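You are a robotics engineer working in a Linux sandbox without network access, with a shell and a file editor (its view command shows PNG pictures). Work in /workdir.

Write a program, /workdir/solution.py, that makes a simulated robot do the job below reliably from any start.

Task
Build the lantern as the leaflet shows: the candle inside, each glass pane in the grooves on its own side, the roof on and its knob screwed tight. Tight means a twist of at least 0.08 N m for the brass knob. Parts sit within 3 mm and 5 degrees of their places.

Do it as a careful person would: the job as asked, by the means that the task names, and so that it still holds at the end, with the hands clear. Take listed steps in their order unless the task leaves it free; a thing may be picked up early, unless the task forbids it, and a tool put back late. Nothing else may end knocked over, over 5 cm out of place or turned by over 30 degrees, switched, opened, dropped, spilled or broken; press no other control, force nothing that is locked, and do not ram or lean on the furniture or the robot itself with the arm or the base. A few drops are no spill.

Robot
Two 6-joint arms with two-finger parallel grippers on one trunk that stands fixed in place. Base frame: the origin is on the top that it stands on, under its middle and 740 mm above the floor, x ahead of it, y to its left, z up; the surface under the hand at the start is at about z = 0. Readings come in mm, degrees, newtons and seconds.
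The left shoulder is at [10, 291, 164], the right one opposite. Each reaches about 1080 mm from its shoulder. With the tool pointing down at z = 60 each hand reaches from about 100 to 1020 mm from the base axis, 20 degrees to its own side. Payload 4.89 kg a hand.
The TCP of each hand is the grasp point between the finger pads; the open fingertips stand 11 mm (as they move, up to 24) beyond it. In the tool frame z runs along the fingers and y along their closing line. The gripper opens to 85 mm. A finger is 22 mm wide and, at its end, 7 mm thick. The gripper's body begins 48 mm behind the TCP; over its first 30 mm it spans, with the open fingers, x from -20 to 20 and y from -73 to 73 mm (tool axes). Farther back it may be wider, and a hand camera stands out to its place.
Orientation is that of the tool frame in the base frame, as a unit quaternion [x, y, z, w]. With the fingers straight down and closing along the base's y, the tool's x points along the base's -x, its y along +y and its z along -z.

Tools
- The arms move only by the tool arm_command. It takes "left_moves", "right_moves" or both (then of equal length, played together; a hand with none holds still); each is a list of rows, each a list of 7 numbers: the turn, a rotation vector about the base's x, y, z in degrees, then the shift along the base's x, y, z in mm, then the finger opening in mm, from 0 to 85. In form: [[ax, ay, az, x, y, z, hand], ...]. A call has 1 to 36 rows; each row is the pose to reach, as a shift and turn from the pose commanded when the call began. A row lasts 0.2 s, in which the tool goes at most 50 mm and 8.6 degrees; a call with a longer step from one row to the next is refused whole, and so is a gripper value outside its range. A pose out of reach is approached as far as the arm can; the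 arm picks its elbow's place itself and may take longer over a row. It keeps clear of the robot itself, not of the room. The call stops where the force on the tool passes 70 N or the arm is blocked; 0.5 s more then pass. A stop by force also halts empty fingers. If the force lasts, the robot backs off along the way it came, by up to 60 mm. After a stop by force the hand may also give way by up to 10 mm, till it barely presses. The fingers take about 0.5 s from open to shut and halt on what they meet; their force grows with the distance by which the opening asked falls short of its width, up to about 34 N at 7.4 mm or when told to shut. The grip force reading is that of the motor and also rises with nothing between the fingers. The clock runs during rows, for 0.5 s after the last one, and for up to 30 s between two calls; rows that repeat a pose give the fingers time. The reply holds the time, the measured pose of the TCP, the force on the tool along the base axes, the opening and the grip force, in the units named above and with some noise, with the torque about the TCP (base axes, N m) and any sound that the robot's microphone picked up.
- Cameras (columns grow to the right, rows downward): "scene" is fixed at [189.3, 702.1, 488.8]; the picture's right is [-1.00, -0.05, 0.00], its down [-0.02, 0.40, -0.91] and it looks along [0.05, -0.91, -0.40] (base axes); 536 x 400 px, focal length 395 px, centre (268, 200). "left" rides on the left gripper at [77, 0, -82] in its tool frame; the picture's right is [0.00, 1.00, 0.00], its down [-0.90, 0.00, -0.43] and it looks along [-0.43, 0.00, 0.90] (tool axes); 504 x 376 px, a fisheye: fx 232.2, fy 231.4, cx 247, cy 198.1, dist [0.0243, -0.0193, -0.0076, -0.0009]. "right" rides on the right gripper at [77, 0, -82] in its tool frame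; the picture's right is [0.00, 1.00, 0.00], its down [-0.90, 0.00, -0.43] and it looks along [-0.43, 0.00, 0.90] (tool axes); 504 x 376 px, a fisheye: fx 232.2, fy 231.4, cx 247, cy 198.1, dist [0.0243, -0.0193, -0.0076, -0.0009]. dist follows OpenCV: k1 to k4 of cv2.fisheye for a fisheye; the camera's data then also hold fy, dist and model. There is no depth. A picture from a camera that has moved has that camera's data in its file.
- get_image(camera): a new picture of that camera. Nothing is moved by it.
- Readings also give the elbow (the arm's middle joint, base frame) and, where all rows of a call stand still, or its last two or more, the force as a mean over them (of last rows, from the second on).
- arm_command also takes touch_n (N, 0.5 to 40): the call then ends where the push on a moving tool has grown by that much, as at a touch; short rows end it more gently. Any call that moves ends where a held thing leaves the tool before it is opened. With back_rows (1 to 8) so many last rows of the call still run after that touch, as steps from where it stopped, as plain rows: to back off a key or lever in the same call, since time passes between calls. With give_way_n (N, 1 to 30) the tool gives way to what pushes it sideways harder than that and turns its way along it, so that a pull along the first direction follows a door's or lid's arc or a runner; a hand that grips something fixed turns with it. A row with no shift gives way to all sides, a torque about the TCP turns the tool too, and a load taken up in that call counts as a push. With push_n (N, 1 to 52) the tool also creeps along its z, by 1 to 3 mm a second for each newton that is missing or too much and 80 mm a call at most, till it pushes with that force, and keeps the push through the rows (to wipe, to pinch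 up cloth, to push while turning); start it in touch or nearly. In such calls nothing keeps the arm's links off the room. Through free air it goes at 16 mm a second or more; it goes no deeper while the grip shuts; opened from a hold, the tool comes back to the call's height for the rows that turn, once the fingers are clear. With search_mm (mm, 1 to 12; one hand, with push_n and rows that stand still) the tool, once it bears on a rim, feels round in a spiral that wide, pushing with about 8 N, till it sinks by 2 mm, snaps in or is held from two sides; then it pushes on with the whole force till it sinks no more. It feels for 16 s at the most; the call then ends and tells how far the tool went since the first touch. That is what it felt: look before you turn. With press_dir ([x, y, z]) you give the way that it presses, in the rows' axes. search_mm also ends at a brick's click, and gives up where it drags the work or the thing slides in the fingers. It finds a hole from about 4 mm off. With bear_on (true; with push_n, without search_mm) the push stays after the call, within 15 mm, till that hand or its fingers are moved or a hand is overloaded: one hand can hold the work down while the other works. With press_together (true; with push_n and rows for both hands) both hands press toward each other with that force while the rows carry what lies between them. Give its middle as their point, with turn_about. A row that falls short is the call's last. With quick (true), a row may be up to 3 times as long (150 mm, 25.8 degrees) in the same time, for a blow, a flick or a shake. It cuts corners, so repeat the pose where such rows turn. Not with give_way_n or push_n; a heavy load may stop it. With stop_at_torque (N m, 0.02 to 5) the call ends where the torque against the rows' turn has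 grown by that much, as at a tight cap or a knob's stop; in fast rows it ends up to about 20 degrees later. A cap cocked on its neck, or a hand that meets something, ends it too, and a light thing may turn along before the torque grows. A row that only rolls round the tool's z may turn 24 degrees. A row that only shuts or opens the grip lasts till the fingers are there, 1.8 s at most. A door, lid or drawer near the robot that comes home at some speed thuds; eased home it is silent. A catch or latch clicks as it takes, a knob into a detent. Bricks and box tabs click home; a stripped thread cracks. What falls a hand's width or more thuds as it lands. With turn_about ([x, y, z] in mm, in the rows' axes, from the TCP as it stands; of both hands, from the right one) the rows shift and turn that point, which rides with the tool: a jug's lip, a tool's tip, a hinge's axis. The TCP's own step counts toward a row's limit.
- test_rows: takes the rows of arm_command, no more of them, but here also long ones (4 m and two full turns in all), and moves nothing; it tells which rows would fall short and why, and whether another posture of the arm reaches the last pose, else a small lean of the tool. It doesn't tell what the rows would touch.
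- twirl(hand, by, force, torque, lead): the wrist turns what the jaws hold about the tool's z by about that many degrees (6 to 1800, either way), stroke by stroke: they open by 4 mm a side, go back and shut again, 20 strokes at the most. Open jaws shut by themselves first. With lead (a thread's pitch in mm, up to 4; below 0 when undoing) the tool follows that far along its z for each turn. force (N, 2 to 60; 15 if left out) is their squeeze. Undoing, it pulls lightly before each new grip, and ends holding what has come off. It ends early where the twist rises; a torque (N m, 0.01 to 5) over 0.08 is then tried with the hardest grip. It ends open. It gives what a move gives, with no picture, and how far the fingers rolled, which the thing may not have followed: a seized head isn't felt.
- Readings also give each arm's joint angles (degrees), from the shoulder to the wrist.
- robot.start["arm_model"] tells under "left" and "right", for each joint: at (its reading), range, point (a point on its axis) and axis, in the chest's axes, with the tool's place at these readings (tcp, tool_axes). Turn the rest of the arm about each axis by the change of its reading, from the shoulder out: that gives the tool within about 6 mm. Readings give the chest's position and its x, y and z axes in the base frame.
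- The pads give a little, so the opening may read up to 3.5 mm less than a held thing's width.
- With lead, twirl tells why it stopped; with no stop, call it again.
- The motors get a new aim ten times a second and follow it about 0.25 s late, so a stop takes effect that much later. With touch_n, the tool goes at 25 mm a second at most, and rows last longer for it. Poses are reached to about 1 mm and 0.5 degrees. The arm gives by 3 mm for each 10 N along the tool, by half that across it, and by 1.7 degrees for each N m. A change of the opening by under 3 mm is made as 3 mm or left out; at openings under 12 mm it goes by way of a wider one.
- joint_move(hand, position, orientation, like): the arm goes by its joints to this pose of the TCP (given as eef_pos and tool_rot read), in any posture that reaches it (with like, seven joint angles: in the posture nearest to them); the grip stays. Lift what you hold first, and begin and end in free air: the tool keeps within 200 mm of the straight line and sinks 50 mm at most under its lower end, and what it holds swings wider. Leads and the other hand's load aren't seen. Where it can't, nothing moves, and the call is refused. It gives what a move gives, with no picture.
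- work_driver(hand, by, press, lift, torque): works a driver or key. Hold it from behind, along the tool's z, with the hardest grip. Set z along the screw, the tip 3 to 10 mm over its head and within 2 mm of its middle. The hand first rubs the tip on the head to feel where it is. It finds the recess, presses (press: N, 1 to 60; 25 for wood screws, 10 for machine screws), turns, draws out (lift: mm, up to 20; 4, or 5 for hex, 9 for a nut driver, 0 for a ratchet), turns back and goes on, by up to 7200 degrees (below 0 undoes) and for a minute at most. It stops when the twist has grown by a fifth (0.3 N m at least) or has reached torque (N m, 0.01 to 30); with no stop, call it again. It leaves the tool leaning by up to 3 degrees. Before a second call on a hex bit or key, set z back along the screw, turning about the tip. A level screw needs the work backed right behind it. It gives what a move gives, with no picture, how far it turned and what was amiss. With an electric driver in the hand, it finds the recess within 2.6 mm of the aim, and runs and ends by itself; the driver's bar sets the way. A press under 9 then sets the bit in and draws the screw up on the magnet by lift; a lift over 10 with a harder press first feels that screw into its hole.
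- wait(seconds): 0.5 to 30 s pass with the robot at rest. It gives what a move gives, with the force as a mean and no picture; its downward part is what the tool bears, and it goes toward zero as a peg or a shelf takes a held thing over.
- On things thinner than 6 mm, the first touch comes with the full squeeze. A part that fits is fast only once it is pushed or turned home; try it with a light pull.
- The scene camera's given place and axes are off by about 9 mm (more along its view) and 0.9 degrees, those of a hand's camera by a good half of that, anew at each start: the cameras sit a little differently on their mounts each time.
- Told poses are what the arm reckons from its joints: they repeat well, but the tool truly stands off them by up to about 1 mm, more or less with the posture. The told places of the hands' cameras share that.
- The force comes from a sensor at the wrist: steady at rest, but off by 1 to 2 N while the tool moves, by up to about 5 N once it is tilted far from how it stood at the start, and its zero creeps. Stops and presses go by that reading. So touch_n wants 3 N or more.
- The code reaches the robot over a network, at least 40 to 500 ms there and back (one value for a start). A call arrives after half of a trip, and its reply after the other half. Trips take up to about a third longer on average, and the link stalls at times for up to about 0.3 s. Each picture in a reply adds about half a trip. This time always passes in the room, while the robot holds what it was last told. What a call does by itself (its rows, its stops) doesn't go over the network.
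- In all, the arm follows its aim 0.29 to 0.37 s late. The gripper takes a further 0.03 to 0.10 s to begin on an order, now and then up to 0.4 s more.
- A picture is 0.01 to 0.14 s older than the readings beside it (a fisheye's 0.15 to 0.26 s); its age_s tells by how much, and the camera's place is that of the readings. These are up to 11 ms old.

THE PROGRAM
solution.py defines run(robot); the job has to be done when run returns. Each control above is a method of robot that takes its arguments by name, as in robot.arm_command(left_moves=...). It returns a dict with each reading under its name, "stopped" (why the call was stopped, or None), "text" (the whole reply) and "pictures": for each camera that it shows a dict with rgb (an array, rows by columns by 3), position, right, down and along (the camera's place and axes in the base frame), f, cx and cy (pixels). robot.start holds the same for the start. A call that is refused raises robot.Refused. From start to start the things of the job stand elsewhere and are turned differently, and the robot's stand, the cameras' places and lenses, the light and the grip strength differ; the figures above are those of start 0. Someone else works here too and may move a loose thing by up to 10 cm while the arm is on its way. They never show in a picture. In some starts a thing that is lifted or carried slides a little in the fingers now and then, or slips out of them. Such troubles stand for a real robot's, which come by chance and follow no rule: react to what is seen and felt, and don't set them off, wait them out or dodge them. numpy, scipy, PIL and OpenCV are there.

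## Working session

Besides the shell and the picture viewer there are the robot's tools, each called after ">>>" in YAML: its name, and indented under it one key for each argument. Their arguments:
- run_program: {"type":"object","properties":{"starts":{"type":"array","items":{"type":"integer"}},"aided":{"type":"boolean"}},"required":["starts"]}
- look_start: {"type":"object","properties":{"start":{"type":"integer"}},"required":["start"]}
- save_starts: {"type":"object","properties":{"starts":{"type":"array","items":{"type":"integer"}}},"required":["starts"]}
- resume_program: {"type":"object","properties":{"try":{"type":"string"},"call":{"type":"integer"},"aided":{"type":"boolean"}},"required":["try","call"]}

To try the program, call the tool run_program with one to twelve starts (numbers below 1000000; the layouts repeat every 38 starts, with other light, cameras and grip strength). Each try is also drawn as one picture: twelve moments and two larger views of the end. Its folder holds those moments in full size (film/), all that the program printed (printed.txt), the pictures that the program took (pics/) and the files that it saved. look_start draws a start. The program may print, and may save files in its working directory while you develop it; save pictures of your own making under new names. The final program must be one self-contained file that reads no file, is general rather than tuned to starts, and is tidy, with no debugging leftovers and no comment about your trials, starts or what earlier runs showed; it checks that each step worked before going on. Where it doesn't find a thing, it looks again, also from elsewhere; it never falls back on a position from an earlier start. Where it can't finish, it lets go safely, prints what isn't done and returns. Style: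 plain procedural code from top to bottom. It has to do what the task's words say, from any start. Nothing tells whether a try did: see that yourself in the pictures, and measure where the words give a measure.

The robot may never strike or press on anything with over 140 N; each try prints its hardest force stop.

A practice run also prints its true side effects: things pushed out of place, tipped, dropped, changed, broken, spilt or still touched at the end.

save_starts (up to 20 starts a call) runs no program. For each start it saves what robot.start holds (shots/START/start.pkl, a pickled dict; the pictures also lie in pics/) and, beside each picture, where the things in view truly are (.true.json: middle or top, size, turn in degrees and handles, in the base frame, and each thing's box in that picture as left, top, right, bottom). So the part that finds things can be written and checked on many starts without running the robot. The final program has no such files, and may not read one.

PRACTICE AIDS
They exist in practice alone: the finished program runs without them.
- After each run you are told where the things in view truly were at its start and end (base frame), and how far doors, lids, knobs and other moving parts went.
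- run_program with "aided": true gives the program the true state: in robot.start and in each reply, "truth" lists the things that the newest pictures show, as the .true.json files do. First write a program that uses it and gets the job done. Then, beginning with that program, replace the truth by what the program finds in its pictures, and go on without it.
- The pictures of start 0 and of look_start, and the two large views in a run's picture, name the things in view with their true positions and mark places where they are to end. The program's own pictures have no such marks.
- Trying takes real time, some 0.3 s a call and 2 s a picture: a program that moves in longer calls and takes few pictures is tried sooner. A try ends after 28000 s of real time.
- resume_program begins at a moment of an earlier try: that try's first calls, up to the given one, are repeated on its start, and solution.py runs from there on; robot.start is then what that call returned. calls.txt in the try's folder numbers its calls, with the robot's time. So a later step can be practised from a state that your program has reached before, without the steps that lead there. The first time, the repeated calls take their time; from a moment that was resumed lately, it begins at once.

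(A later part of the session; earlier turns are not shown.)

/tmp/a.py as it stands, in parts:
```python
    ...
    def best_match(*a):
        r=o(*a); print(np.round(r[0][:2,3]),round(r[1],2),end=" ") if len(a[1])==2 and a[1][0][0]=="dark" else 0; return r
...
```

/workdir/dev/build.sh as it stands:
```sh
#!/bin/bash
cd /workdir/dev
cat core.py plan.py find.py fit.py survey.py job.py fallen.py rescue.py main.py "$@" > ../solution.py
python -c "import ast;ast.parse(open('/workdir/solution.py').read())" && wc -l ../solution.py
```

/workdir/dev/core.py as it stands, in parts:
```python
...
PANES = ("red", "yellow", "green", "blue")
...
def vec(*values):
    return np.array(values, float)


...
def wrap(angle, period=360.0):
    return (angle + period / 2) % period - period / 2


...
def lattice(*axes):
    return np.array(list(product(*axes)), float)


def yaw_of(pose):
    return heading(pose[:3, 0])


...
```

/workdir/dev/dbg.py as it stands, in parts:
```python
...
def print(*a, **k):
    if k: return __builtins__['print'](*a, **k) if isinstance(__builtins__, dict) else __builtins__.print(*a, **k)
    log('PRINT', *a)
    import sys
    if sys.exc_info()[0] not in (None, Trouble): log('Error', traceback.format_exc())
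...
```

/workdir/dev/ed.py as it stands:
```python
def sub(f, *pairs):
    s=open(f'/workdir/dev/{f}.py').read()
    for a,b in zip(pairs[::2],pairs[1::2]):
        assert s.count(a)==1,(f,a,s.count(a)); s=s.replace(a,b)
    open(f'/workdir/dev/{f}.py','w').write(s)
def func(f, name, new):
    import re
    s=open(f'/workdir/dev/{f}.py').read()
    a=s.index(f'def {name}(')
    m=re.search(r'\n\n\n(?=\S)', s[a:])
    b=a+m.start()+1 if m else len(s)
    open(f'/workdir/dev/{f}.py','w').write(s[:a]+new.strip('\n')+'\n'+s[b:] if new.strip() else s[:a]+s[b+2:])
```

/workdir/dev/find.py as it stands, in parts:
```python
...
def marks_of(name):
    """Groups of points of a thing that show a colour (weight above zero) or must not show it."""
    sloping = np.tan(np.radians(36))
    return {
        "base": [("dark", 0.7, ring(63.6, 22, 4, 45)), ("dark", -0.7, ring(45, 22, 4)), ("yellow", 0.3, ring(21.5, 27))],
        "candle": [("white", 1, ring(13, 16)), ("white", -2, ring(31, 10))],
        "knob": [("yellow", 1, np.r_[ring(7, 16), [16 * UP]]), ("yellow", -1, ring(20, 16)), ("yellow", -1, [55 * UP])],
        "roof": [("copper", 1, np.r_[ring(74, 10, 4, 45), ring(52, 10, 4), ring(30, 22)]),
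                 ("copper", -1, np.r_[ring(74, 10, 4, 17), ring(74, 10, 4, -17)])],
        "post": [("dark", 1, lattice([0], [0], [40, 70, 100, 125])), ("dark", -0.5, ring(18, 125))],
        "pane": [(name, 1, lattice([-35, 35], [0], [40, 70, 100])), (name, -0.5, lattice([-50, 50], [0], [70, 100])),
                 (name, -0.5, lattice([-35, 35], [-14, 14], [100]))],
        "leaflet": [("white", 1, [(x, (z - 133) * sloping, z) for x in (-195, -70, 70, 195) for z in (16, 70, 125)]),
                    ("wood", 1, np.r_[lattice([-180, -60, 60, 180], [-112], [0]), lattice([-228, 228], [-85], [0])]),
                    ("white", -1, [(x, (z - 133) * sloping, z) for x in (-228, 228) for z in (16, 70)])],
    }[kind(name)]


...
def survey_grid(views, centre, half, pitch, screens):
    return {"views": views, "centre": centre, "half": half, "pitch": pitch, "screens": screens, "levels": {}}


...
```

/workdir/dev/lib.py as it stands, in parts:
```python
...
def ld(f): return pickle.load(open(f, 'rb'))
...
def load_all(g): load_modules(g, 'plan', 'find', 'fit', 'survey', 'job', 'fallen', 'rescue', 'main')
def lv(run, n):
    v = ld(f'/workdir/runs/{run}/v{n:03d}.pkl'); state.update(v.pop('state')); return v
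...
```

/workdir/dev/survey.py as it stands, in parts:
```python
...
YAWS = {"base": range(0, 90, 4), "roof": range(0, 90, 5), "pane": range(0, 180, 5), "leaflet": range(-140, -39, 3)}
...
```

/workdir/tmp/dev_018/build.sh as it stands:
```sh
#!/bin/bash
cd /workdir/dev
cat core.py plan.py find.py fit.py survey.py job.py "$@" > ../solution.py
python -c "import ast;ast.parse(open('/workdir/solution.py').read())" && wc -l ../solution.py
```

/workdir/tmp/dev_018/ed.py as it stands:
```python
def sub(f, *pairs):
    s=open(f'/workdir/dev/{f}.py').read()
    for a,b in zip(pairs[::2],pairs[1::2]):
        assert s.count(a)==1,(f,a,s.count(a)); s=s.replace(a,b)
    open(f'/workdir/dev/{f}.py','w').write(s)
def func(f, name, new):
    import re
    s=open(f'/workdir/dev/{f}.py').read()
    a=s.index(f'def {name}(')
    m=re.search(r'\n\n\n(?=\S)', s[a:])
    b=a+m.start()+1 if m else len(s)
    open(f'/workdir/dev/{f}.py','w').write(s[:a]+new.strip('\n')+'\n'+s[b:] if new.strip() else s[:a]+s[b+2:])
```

View /workdir/tmp/a.png

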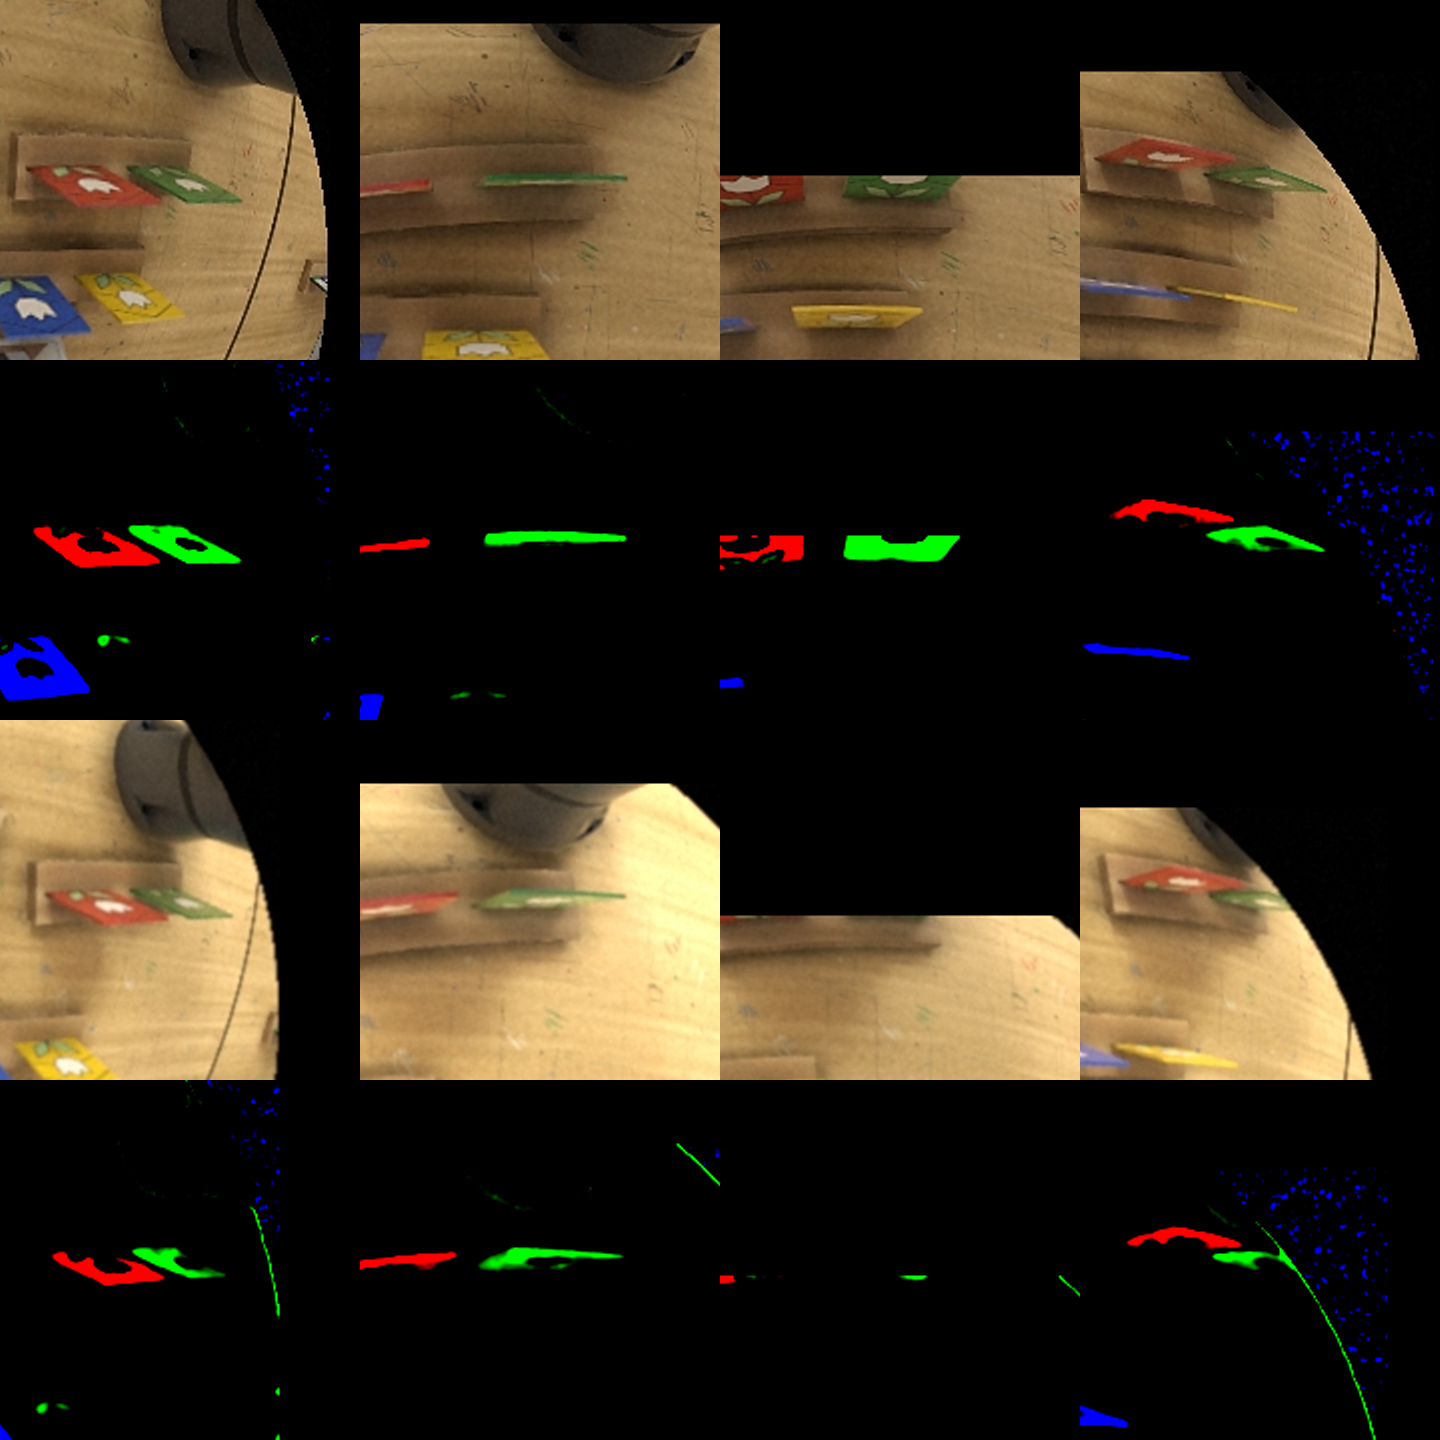

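```bash
cd /workdir/dev; cat > pm.py <<'E'
from lib import *
import multiprocessing as mp
load_all(globals())
def variants(n):
    P=lattice([-35,35],[0],[40,70,100]); P2=np.r_[lattice([-35,35],[0],[30,55,80,100]),lattice([-12,12],[0],[100])]
    S=lattice([-50,50],[0],[70,100]); F=lattice([-35,35],[-14,14],[100]); A=lattice([-30,0,30],[0],[125]); F2=lattice([-35,35],[-25,25],[100])
    return {'now':[(n,1,P),(n,-.5,S),(n,-.5,F)],'light':[(n,1,P),(n,-.25,S),(n,-.25,F)],'more':[(n,1,P2),(n,-.5,S),(n,-.5,F)],
            'more light':[(n,1,P2),(n,-.25,S),(n,-.25,F)],'pos':[(n,1,P2)],'above':[(n,1,P2),(n,-.25,S),(n,-.25,F),(n,-.25,A)]}
def work(run):
    vs=[lv(run,n) for n in range(1,19)]
    s=ld(sorted(glob.glob(f'/workdir/runs/{run}/state*.pkl'),key=lambda f:int(f.split('state')[-1][:-4]))[0])
    things=s['things']
    grid=survey_grid(vs,vec(280,220,0),vec(240,280),4,[]); out={}
    for n in PANES:
        for k,m in variants(n).items():
            p,sc=best_match(grid,m,YAWS['pane'])
            out[n,k]=(np.linalg.norm((p-things[n])[:2,3]),abs(wrap(yaw_of(p)-yaw_of(things[n]),180)),sc)
    return run,out
def safe(r):
    try: return work(r)
    except Exception as e: return None
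if __name__=='__main__':
    cv2.setNumThreads(1)
    runs=[d.split('/')[-1] for r in ('050','055','056','059','060','061') for d in sorted(glob.glob(f'/workdir/runs/{r}_*'))]
    R=[r for r in mp.Pool(2).map(safe,runs) if r]; print(len(R))
    for k in variants('red'):
        E=np.array([r[1][n,k] for r in R for n in PANES])
        print(f'{k:11} dist p50/95/max',np.percentile(E[:,0],[50,95,100]),'yaw',np.percentile(E[:,1],[50,95,100]),'bad',int(((E[:,0]>14)|(E[:,1]>12)).sum()),'score min',E[:,2].min().round(2))
E
time OMP_NUM_THREADS=1 OPENBLAS_NUM_THREADS=1 PYTHONPATH=.:$PYTHONPATH python pm.py
```

```text
71
now         dist p50/95/max [ 3.73  8.08 58.78] yaw [ 1.29  4.73 43.58] bad 4 score min 0.25
light       dist p50/95/max [ 3.73  8.21 58.78] yaw [ 1.32  5.25 43.2 ] bad 2 score min 0.3
more        dist p50/95/max [ 3.71  7.87 14.73] yaw [1.37 4.94 6.33] bad 1 score min 0.28
more light  dist p50/95/max [ 3.7   7.87 14.73] yaw [1.33 4.98 6.33] bad 1 score min 0.3
pos         dist p50/95/max [ 3.73  8.33 13.5 ] yaw [1.4  5.26 9.3 ] bad 0 score min 0.33
above       dist p50/95/max [ 4.08  8.81 14.73] yaw [1.37 4.9  6.33] bad 1 score min 0.27
real	2m51.237s
user	5m25.930s
sys	0m1.582s
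```

```bash
cd /workdir/dev; python - <<'E'
from ed import *
sub('find','''        "pane": [(name, 1, lattice([-35, 35], [0], [40, 70, 100])), (name, -0.5, lattice([-50, 50], [0], [70, 100])),
                 (name, -0.5, lattice([-35, 35], [-14, 14], [100]))],
''','''        "pane": [(name, 1, np.r_[lattice([-35, 35], [0], [30, 55, 80, 100]), lattice([-12, 12], [0], [100])]),
                 (name, -0.5, np.r_[lattice([-50, 50], [0], [70, 100]), lattice([-35, 35], [-14, 14], [100])])],
''')
E
cat xdrop.py
```

```text
# experiment: let each part fall on its way up or in transit, recover it and go on till it is built
def drop(name, rng):
    T=state['things']; h=state['hand']; lvl=travel_height(GRIP_HEIGHT[kind(name)])
    a=raised(state[h]['aim'],lvl)
    if rng.random()<0.35: b=at_level(a,rng.uniform(state[h]['aim'][2,3]+40,lvl+20)); a=state[h]['aim']; step=35
    else:
        go(h,a); step=30
        d=(T['base'][:3,3]-a[:3,3])*[1,1,0]; n=np.linalg.norm(d); b=shifted(a,d/n*rng.uniform(30,max(60,n-20))+vec(*rng.normal(0,15,2),0))
        b=frame(b[:3,3],spin(rng.uniform(-25,25))@b[:3,:3])
        if clearance(h,[b],30).min()<0: b=frame([330,0,lvl],a[:3,:3]); travel(h,b); a=b; b=shifted(b,vec(60,0,0))
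    P=steps_between(a,b,min(step,gap_between(a,b)[0]/4)); rows=[row_to(a,p,0 if k<len(P)-2 else WIDTH[kind(name)]+14) for k,p in enumerate(P)]
    order('arm_command',**{h+'_moves':rows+[rows[-1]]*3}); state[h].update(aim=tool_pose(h),gap=60.0,held=None); state['failed grips'].clear()
    log('DROPPED',name,ps(b))
_work_on=work_on; DONE=set()
def work_on(name):
    held=state[state['hand']]['held']
    if held and held['by top'] and name in NAMES and name not in DONE:
        DONE.add(name); drop(name,np.random.default_rng(int(abs(state['things']['base'][0,3]*100))+SEED+PARTS.index(name))); raise Trouble('DROP')
    _work_on(name)
    if name in state['built'] and name in DONE: log('RESULT',name)
SEED=5; NAMES=["post 2","post 3",*PANES,"roof","knob"]
```

```bash
cd /workdir; for f in $(grep -l "left the tool" runs/0{18,19,20,21,22,23,27,28,40,47,50,51,52,55,56,59,60,61}_*/log.txt 2>/dev/null); do awk -v f=$f '/PUT/{put=$1} /STOP arm_command.*left the tool/{row=$7; c=$1; w=1} w&&/STOCK/{sub(/runs\//,"",f); print f, put, c, "row",row, $5,$6,$7,$NF; w=0}' $f; done | sed 's/.log.txt//'
```

```text
022_start50 [402] [404] row 7 p[230.2, -94.4, 263.9] blue
023_start65 [434] [435] row 5 p[106.1, 40.3, 248.3] knob
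027_start62 [465] [466] row 4 p[256.6, -306.6, 183.1] roof
027_start70 [269] [311] row 10 p[229.6, 0.5, 330.5] red
040_start115 [225] [227] row 15 p[313.9, -140.4, 272.4] 4
040_start117 [462] [463] row 5 p[360.5, 113.6, 201.2] knob
040_start117 [462] [527] row 3 p[404.2, 138.5, 26.9] None
040_start117 [462] [663] row 6 p[371.7, 125.2, 49.8] knob
040_start118 [428] [429] row 4 p[148.3, -231.8, 193.2] roof
040_start121 [425] [426] row 4 p[116.9, -211.2, 215.7] roof
047_start122 [377] [419] row 6 p[196.8, -241.3, 78.7] roof
047_start131 [235] [237] row 18 p[310.1, -112.9, 271.8] 4
051_start139 [234] [236] row 15 p[209.2, -84.9, 272.2] 4
052_start139 [446] [447] row 4 p[62.9, -202.0, 219.9] roof
055_start168 [431] [432] row 4 p[252.3, -255.7, 218.8] roof
055_start174 [473] [474] row 5 p[484.7, 246.1, 201.1] knob
055_start177 [201] [202] row 4 p[391.0, -133.7, 273.7] 3
059_start196 [503] [504] row 1 p[380.8, 200.5, 59.6] knob
060_start203 [458] [459] row 4 p[247.3, -214.0, 218.4] roof
060_start208 [430] [431] row 6 p[108.0, -244.9, 287.7] roof
061_start213 [242] [244] row 15 p[289.0, -122.7, 271.9] 4
061_start216 [410] [462] row 6 p[142.4, -8.1, 79.6] roof
```

```bash
cd /workdir; sed -i 's/^SEED=.*/SEED=7; NAMES=["post 4","yellow","blue"]/' dev/xdrop.py; dev/build.sh dbg.py xdrop.py
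```

```text
1984 ../solution.py
```

>>> run_program:
  starts: [226,227,228,229,230,231,232,233]
  aided: true

```text
start 226: the program ran to its end; ended at 1456 s after 732 calls; force stops 0; side effects: none; picture: runs/062_start226/film.png
truly, at the start (base frame, mm): lantern base middle [348.0, -36.0, 15.0], turned -104.0 degrees; grooved post middle [361.0, -176.0, 71.0], turned 104.0 degrees; grooved post middle [372.0, -222.0, 71.0], turned -166.0 degrees; grooved post middle [384.0, -269.0, 71.0], turned 104.0 degrees; grooved post middle [395.0, -316.0, 71.0], turned -166.0 degrees; battery candle middle [154.0, 12.0, 17.0], turned -99.0 degrees; glass pane middle [256.0, 174.0, 60.0], turned -96.0 degrees; glass pane middle [413.0, 256.0, 60.0], turned -115.0 degrees; glass pane middle [267.0, 287.0, 60.0], turned -96.0 degrees; glass pane middle [366.0, 152.0, 60.0], turned -115.0 degrees; copper roof middle [187.0, -224.0, 32.0], turned 176.0 degrees; brass knob middle [224.0, 43.0, 13.0], turned -108.0 degrees; lantern leaflet middle [622.0, 16.0, 133.0], turned -96.0 degrees; pane holder middle [389.0, 204.0, 10.0], turned -115.0 degrees; post holder middle [378.0, -246.0, 11.0], turned -76.0 degrees
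truly, at the end (base frame, mm): lantern base middle [348.0, -35.0, 15.0], turned -107.0 degrees; grooved post middle [378.0, -91.0, 69.0], turned 74.0 degrees; grooved post middle [317.0, 21.0, 69.0], turned -106.0 degrees; grooved post middle [404.0, -5.0, 69.0], turned 164.0 degrees; grooved post middle [292.0, -65.0, 69.0], turned -16.0 degrees; glass pane middle [391.0, -48.0, 76.0], turned -106.0 degrees; glass pane middle [361.0, 8.0, 76.0], turned 163.0 degrees; glass pane middle [305.0, -23.0, 76.0], turned 74.0 degrees; glass pane middle [335.0, -78.0, 76.0], turned 164.0 degrees; copper roof middle [348.0, -35.0, 157.0], turned 164.0 degrees; brass knob middle [348.0, -35.0, 191.0], turned -87.0 degrees

start 227: the program ran to its end; ended at 1588 s after 795 calls; force stops 0; side effects: none; picture: runs/062_start227/film.png
truly, at the start (base frame, mm): lantern base middle [178.0, -63.0, 15.0], turned 35.0 degrees; grooved post middle [347.0, -101.0, 71.0], turned 99.0 degrees; grooved post middle [355.0, -149.0, 71.0], turned -171.0 degrees; grooved post middle [363.0, -196.0, 71.0], turned 99.0 degrees; grooved post middle [370.0, -243.0, 71.0], turned -171.0 degrees; battery candle middle [142.0, 129.0, 17.0], turned -63.0 degrees; glass pane middle [264.0, 94.0, 60.0], turned -85.0 degrees; glass pane middle [396.0, 244.0, 60.0], turned -94.0 degrees; glass pane middle [253.0, 207.0, 60.0], turned -85.0 degrees; glass pane middle [391.0, 130.0, 60.0], turned -94.0 degrees; copper roof middle [91.0, -248.0, 32.0], turned 151.0 degrees; brass knob middle [487.0, -381.0, 13.0], turned -85.0 degrees; lantern leaflet middle [603.0, -104.0, 133.0], turned -72.0 degrees; pane holder middle [393.0, 187.0, 10.0], turned -94.0 degrees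; post holder middle [359.0, -172.0, 11.0], turned -81.0 degrees; pane holder middle [257.0, 150.0, 10.0], turned -85.0 degrees
truly, at the end (base frame, mm): lantern base middle [178.0, -63.0, 15.0], turned 23.0 degrees; grooved post middle [237.0, -86.0, 69.0], turned 113.0 degrees; grooved post middle [119.0, -39.0, 69.0], turned -66.0 degrees; grooved post middle [155.0, -122.0, 69.0], turned 23.0 degrees; grooved post middle [202.0, -4.0, 69.0], turned -156.0 degrees; battery candle middle [178.0, -62.0, 39.0], turned -100.0 degrees; glass pane middle [197.0, -104.0, 76.0], turned -156.0 degrees; glass pane middle [220.0, -45.0, 76.0], turned -66.0 degrees; glass pane middle [160.0, -21.0, 76.0], turned 23.0 degrees; glass pane middle [137.0, -81.0, 76.0], turned 114.0 degrees; copper roof middle [178.0, -63.0, 157.0], turned -156.0 degrees; brass knob middle [178.0, -63.0, 191.0], turned -53.0 degrees

start 228: the program ran to its end; ended at 2202 s after 1128 calls; force stops 0; side effects: none; picture: runs/062_start228/film.png
truly, at the start (base frame, mm): lantern base middle [328.0, -80.0, 15.0], turned -77.0 degrees; grooved post middle [401.0, -240.0, 71.0], turned 82.0 degrees; grooved post middle [394.0, -288.0, 71.0], turned 172.0 degrees; grooved post middle [387.0, -335.0, 71.0], turned 82.0 degrees; grooved post middle [380.0, -383.0, 71.0], turned 172.0 degrees; battery candle middle [198.0, -81.0, 17.0], turned 165.0 degrees; glass pane middle [130.0, 69.0, 60.0], turned -91.0 degrees; glass pane middle [255.0, 194.0, 60.0], turned -75.0 degrees; glass pane middle [132.0, 183.0, 60.0], turned -91.0 degrees; glass pane middle [287.0, 85.0, 60.0], turned -75.0 degrees; copper roof middle [213.0, -368.0, 32.0], turned -139.0 degrees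; brass knob middle [397.0, -447.0, 13.0], turned 119.0 degrees; lantern leaflet middle [601.0, -19.0, 133.0], turned -98.0 degrees; post holder middle [390.0, -312.0, 11.0], turned -98.0 degrees; pane holder middle [271.0, 139.0, 10.0], turned -75.0 degrees
truly, at the end (base frame, mm): lantern base middle [327.0, -79.0, 15.0], turned -77.0 degrees; grooved post middle [273.0, -46.0, 69.0], turned -76.0 degrees; grooved post middle [361.0, -25.0, 69.0], turned -167.0 degrees; glass pane middle [317.0, -36.0, 76.0], turned 13.0 degrees; glass pane middle [283.0, -90.0, 76.0], turned -77.0 degrees; copper roof middle [327.0, -80.0, 157.0], turned -77.0 degrees; brass knob middle [327.0, -80.0, 191.0], turned -44.0 degrees

start 229: the program ran to its end; ended at 3325 s after 1773 calls; force stops 0; side effects: none; picture: runs/062_start229/film.png
truly, at the start (base frame, mm): lantern base middle [231.0, -83.0, 15.0], turned -30.0 degrees; grooved post middle [403.0, -126.0, 71.0], turned 107.0 degrees; grooved post middle [417.0, -172.0, 71.0], turned -163.0 degrees; grooved post middle [432.0, -217.0, 71.0], turned 107.0 degrees; grooved post middle [446.0, -263.0, 71.0], turned -163.0 degrees; battery candle middle [424.0, -51.0, 17.0], turned -78.0 degrees; glass pane middle [181.0, 72.0, 60.0], turned -84.0 degrees; glass pane middle [301.0, 323.0, 60.0], turned -98.0 degrees; glass pane middle [168.0, 186.0, 60.0], turned -84.0 degrees; glass pane middle [289.0, 209.0, 60.0], turned -98.0 degrees; copper roof middle [240.0, -268.0, 32.0], turned -124.0 degrees; brass knob middle [327.0, 77.0, 13.0], turned -52.0 degrees; post holder middle [425.0, -195.0, 11.0], turned -73.0 degrees; lantern leaflet middle [641.0, -62.0, 133.0], turned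 -93.0 degrees; pane holder middle [295.0, 266.0, 10.0], turned -98.0 degrees
truly, at the end (base frame, mm): lantern base middle [231.0, -83.0, 15.0], turned -30.0 degrees; grooved post middle [215.0, -21.0, 69.0], turned -121.0 degrees; grooved post middle [293.0, -66.0, 69.0], turned 150.0 degrees; glass pane middle [254.0, -44.0, 76.0], turned 150.0 degrees; copper roof middle [231.0, -83.0, 157.0], turned -120.0 degrees; brass knob middle [309.0, -43.0, 13.0], turned 77.0 degrees

start 230: the program ran to its end; ended at 1641 s after 831 calls; force stops 0; side effects: none; picture: runs/062_start230/film.png
truly, at the start (base frame, mm): lantern base middle [368.0, -22.0, 15.0], turned -86.0 degrees; grooved post middle [316.0, -148.0, 71.0], turned 128.0 degrees; grooved post middle [346.0, -185.0, 71.0], turned -142.0 degrees; grooved post middle [375.0, -223.0, 71.0], turned 128.0 degrees; grooved post middle [405.0, -261.0, 71.0], turned -142.0 degrees; battery candle middle [163.0, 48.0, 17.0], turned -11.0 degrees; glass pane middle [164.0, 259.0, 60.0], turned -103.0 degrees; glass pane middle [327.0, 224.0, 60.0], turned -110.0 degrees; glass pane middle [190.0, 370.0, 60.0], turned -103.0 degrees; glass pane middle [292.0, 116.0, 60.0], turned -110.0 degrees; copper roof middle [184.0, -227.0, 32.0], turned 175.0 degrees; lantern leaflet middle [596.0, 18.0, 133.0], turned -98.0 degrees; post holder middle [360.0, -204.0, 11.0], turned -52.0 degrees
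truly, at the end (base frame, mm): lantern base middle [368.0, -21.0, 15.0], turned -86.0 degrees; grooved post middle [319.0, 20.0, 69.0], turned -86.0 degrees; grooved post middle [409.0, 27.0, 69.0], turned -175.0 degrees; grooved post middle [326.0, -69.0, 69.0], turned 4.0 degrees; glass pane middle [364.0, 24.0, 76.0], turned -176.0 degrees; glass pane middle [323.0, -25.0, 76.0], turned 94.0 degrees; copper roof middle [368.0, -21.0, 157.0], turned -175.0 degrees; brass knob middle [368.0, -21.0, 191.0], turned 149.0 degrees

start 231: the program ran to its end; ended at 2591 s after 1062 calls; force stops 0; side effects: none; picture: runs/062_start231/film.png
truly, at the start (base frame, mm): lantern base middle [216.0, 68.0, 15.0], turned 129.0 degrees; grooved post middle [397.0, -56.0, 71.0], turned 101.0 degrees; grooved post middle [406.0, -103.0, 71.0], turned -169.0 degrees; grooved post middle [415.0, -150.0, 71.0], turned 101.0 degrees; grooved post middle [425.0, -197.0, 71.0], turned -169.0 degrees; battery candle middle [442.0, 117.0, 17.0], turned 39.0 degrees; glass pane middle [277.0, 264.0, 60.0], turned -67.0 degrees; glass pane middle [412.0, 351.0, 60.0], turned -102.0 degrees; glass pane middle [232.0, 369.0, 60.0], turned -67.0 degrees; glass pane middle [390.0, 239.0, 60.0], turned -102.0 degrees; copper roof middle [248.0, -169.0, 32.0], turned -97.0 degrees; brass knob middle [360.0, 114.0, 13.0], turned -32.0 degrees; lantern leaflet middle [634.0, -38.0, 133.0], turned -80.0 degrees; post holder middle [411.0, -126.0, 11.0], turned -79.0 degrees; pane holder middle [401.0, 295.0, 10.0], turned -102.0 degrees; pane holder middle [254.0, 316.0, 10.0], turned -67.0 degrees
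truly, at the end (base frame, mm): lantern base middle [215.0, 67.0, 15.0], turned 121.0 degrees; grooved post middle [153.0, 81.0, 69.0], turned -59.0 degrees; grooved post middle [200.0, 5.0, 69.0], turned 32.0 degrees; glass pane middle [176.0, 42.0, 76.0], turned -58.0 degrees; copper roof middle [214.0, 66.0, 157.0], turned -58.0 degrees; brass knob middle [214.0, 66.0, 191.0], turned -176.0 degrees

start 232: the program ran to its end; ended at 2118 s after 990 calls; force stops 0; side effects: lantern blue was dropped, not set down; lantern yellow was dropped, not set down; picture: runs/062_start232/film.png
truly, at the start (base frame, mm): lantern base middle [184.0, -25.0, 15.0], turned 136.0 degrees; grooved post middle [391.0, -66.0, 71.0], turned 83.0 degrees; grooved post middle [385.0, -114.0, 71.0], turned 173.0 degrees; grooved post middle [379.0, -162.0, 71.0], turned 83.0 degrees; grooved post middle [374.0, -209.0, 71.0], turned 173.0 degrees; battery candle middle [436.0, 36.0, 17.0], turned -73.0 degrees; glass pane middle [195.0, 245.0, 60.0], turned -91.0 degrees; glass pane middle [396.0, 362.0, 60.0], turned -89.0 degrees; glass pane middle [198.0, 359.0, 60.0], turned -91.0 degrees; glass pane middle [401.0, 248.0, 60.0], turned -89.0 degrees; copper roof middle [147.0, -232.0, 32.0], turned -154.0 degrees; brass knob middle [340.0, -294.0, 13.0], turned 127.0 degrees; lantern leaflet middle [641.0, 45.0, 133.0], turned -84.0 degrees; pane holder middle [399.0, 305.0, 10.0], turned -89.0 degrees; post holder middle [382.0, -138.0, 11.0], turned -97.0 degrees
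truly, at the end (base frame, mm): lantern base middle [184.0, -27.0, 15.0], turned 126.0 degrees; glass pane middle [147.0, -54.0, 76.0], turned 126.0 degrees; copper roof middle [184.0, -27.0, 157.0], turned -143.0 degrees; brass knob middle [184.0, -27.0, 191.0], turned 108.0 degrees

start 233: the program ran to its end; ended at 1479 s after 799 calls; force stops 0; side effects: none; picture: runs/062_start233/film.png
truly, at the start (base frame, mm): lantern base middle [299.0, 53.0, 15.0], turned -172.0 degrees; grooved post middle [380.0, -121.0, 71.0], turned 101.0 degrees; grooved post middle [389.0, -168.0, 71.0], turned -169.0 degrees; grooved post middle [398.0, -215.0, 71.0], turned 101.0 degrees; grooved post middle [407.0, -262.0, 71.0], turned -169.0 degrees; battery candle middle [240.0, -140.0, 17.0], turned -114.0 degrees; glass pane middle [163.0, 165.0, 60.0], turned -71.0 degrees; glass pane middle [277.0, 309.0, 60.0], turned -94.0 degrees; glass pane middle [130.0, 275.0, 60.0], turned -71.0 degrees; glass pane middle [271.0, 195.0, 60.0], turned -94.0 degrees; copper roof middle [188.0, -287.0, 32.0], turned 137.0 degrees; brass knob middle [402.0, 108.0, 13.0], turned 67.0 degrees; pane holder middle [274.0, 252.0, 10.0], turned -94.0 degrees; pane holder middle [146.0, 220.0, 10.0], turned -71.0 degrees; lantern leaflet middle [593.0, 27.0, 133.0], turned -79.0 degrees; post holder middle [394.0, -192.0, 11.0], turned -79.0 degrees
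truly, at the end (base frame, mm): lantern base middle [297.0, 53.0, 15.0], turned -171.0 degrees; grooved post middle [349.0, 16.0, 69.0], turned 99.0 degrees; grooved post middle [246.0, 91.0, 69.0], turned -81.0 degrees; grooved post middle [260.0, 2.0, 69.0], turned 9.0 degrees; glass pane middle [304.0, 9.0, 76.0], turned 9.0 degrees; glass pane middle [253.0, 47.0, 76.0], turned 99.0 degrees; copper roof middle [297.0, 54.0, 157.0], turned -171.0 degrees; brass knob middle [297.0, 54.0, 191.0], turned -163.0 degrees
```

```bash
cd /workdir; for d in runs/062_*; do echo "== $d"; grep -E "PRINT|RESULT|Error|crash" $d/log.txt | grep -v ": DROP" | sed -E 's/PRINT //; s/stopped in row/row/' | cut -c1-110 | head -22; done
```

```text
== runs/062_start226
[303] RESULT post 4
[452] RESULT yellow
[635] RESULT blue
[732] The lantern is built and its knob is tight.
== runs/062_start227
[308] RESULT post 4
[425] At the yellow: the yellow had to be pushed into the open.
[537] RESULT yellow
[685] RESULT blue
[795] The lantern is built and its knob is tight.
== runs/062_start228
[312] RESULT post 4
[435] At the yellow: the yellow had to be pushed into the open.
[500] At the yellow: the yellow had to be pushed into the open.
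[563] At the yellow: the yellow had to be pushed into the open.
[681] RESULT yellow
[822] At the blue: the blue does not touch the table.
[851] At the blue: the blue does not touch the table.
[914] At the blue: the blue had to be pushed into the open.
[1022] RESULT blue
[1128] The lantern is built and its knob is tight.
== runs/062_start229
[308] RESULT post 4
[461] RESULT yellow
[583] At the blue: the blue had to be pushed into the open.
[648] At the blue: the blue had to be pushed into the open.
[754] RESULT blue
[918] At the knob: the knob does not go in.
[1062] At the knob: the knob does not go in.
[1195] At the knob: the knob does not go in.
[1262] At the knob: the knob had to be pushed into the open.
[1324] At the knob: the knob had to be pushed into the open.
[1391] At the knob: the knob had to be pushed into the open.
[1454] At the knob: the knob had to be pushed into the open.
[1517] At the knob: the knob had to be pushed into the open.
[1578] At the knob: the knob had to be pushed into the open.
[1643] At the knob: the knob had to be pushed into the open.
[1705] At the knob: the knob had to be pushed into the open.
[1771] At the knob: the knob had to be pushed into the open.
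[1773] Not done: these parts are not in the lantern: knob
[1773] Not done: the knob is not screwed tight.
== runs/062_start230
[363] RESULT post 4
[495] RESULT yellow
[621] At the blue: the blue had to be pushed into the open.
[733] RESULT blue
[831] The lantern is built and its knob is tight.
== runs/062_start231
[313] RESULT post 4
[433] At the yellow: the yellow had to be pushed into the open.
[493] At the yellow: the yellow is not between the fingers.
[607] RESULT yellow
[729] At the blue: the blue had to be pushed into the open.
[792] At the blue: the blue had to be pushed into the open.
[855] At the blue: the blue had to be pushed into the open.
[965] RESULT blue
[1062] The lantern is built and its knob is tight.
== runs/062_start232
[332] RESULT post 4
[504] RESULT yellow
[636] At the blue: the left arm stopped: row 13 (left hand): the held thing left the tool; the commanded pose 
[702] At the blue: the blue had to be pushed into the open.
[767] At the blue: the left arm stopped: row 4 (left hand): the held thing left the tool; the commanded pose i
[875] RESULT blue
[990] The lantern is built and its knob is tight.
== runs/062_start233
[354] RESULT post 4
[531] RESULT yellow
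[680] RESULT blue
[799] The lantern is built and its knob is tight.
```

```bash
cd /workdir; ls; ls dev; wc -l dev/*.py
```

```text
dev
pics
runs
shots
solution.py
start0
tmp
base.py
build.sh
cal0.py
cal1.py
cal2.py
cal3.py
cal4.py
col.py
core.py
dbg.py
e1.py
e2.py
e3.py
e4.py
e5.py
e6.py
e7.py
e8.py
ed.py
ends.py
ends2.py
ev.py
fallen.py
feas.py
feas2.py
find.py
fit.py
fl.py
geo.py
geo2.py
job.py
kn.py
lib.py
main.py
mc.py
mkends.py
mkends2.py
mkpc.py
mont.py
pc.py
pecks.sh
pl.py
pl2.py
plan.py
pm.py
prep.py
res.py
rescue.py
rs.sh
rsum.sh
s.sh
seg.sh
slides.py
sum.sh
survey.py
t.py
t2.py
t3.py
t4.py
t5.py
t6.py
t7.py
t8.py
tfind.py
tmp_edit.py
view.py
x.py
xdrop.py
y.py
z.py
    45 dev/base.py
    80 dev/cal0.py
    15 dev/cal1.py
    26 dev/cal2.py
    28 dev/cal3.py
    26 dev/cal4.py
    45 dev/col.py
   329 dev/core.py
   104 dev/dbg.py
    56 dev/e1.py
    78 dev/e2.py
    55 dev/e3.py
    23 dev/e4.py
    26 dev/e5.py
    26 dev/e6.py
    31 dev/e7.py
    23 dev/e8.py
    12 dev/ed.py
    29 dev/ends.py
    21 dev/ends2.py
    42 dev/ev.py
   189 dev/fallen.py
    60 dev/feas.py
    32 dev/feas2.py
    92 dev/find.py
   214 dev/fit.py
    17 dev/fl.py
    26 dev/geo.py
    22 dev/geo2.py
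   409 dev/job.py
    21 dev/kn.py
    45 dev/lib.py
    89 dev/main.py
    32 dev/mc.py
    29 dev/mkends.py
    22 dev/mkends2.py
    12 dev/mkpc.py
    11 dev/mont.py
    11 dev/pc.py
    48 dev/pl.py
    45 dev/pl2.py
   172 dev/plan.py
    28 dev/pm.py
    12 dev/prep.py
     6 dev/res.py
   229 dev/rescue.py
    24 dev/slides.py
   136 dev/survey.py
    12 dev/t.py
     8 dev/t2.py
   199 dev/t3.py
     5 dev/t4.py
    12 dev/t5.py
     7 dev/t6.py
    10 dev/t7.py
    25 dev/t8.py
    21 dev/tfind.py
    25 dev/tmp_edit.py
    18 dev/view.py
    12 dev/x.py
    21 dev/xdrop.py
    16 dev/y.py
     9 dev/z.py
  3553 total
```

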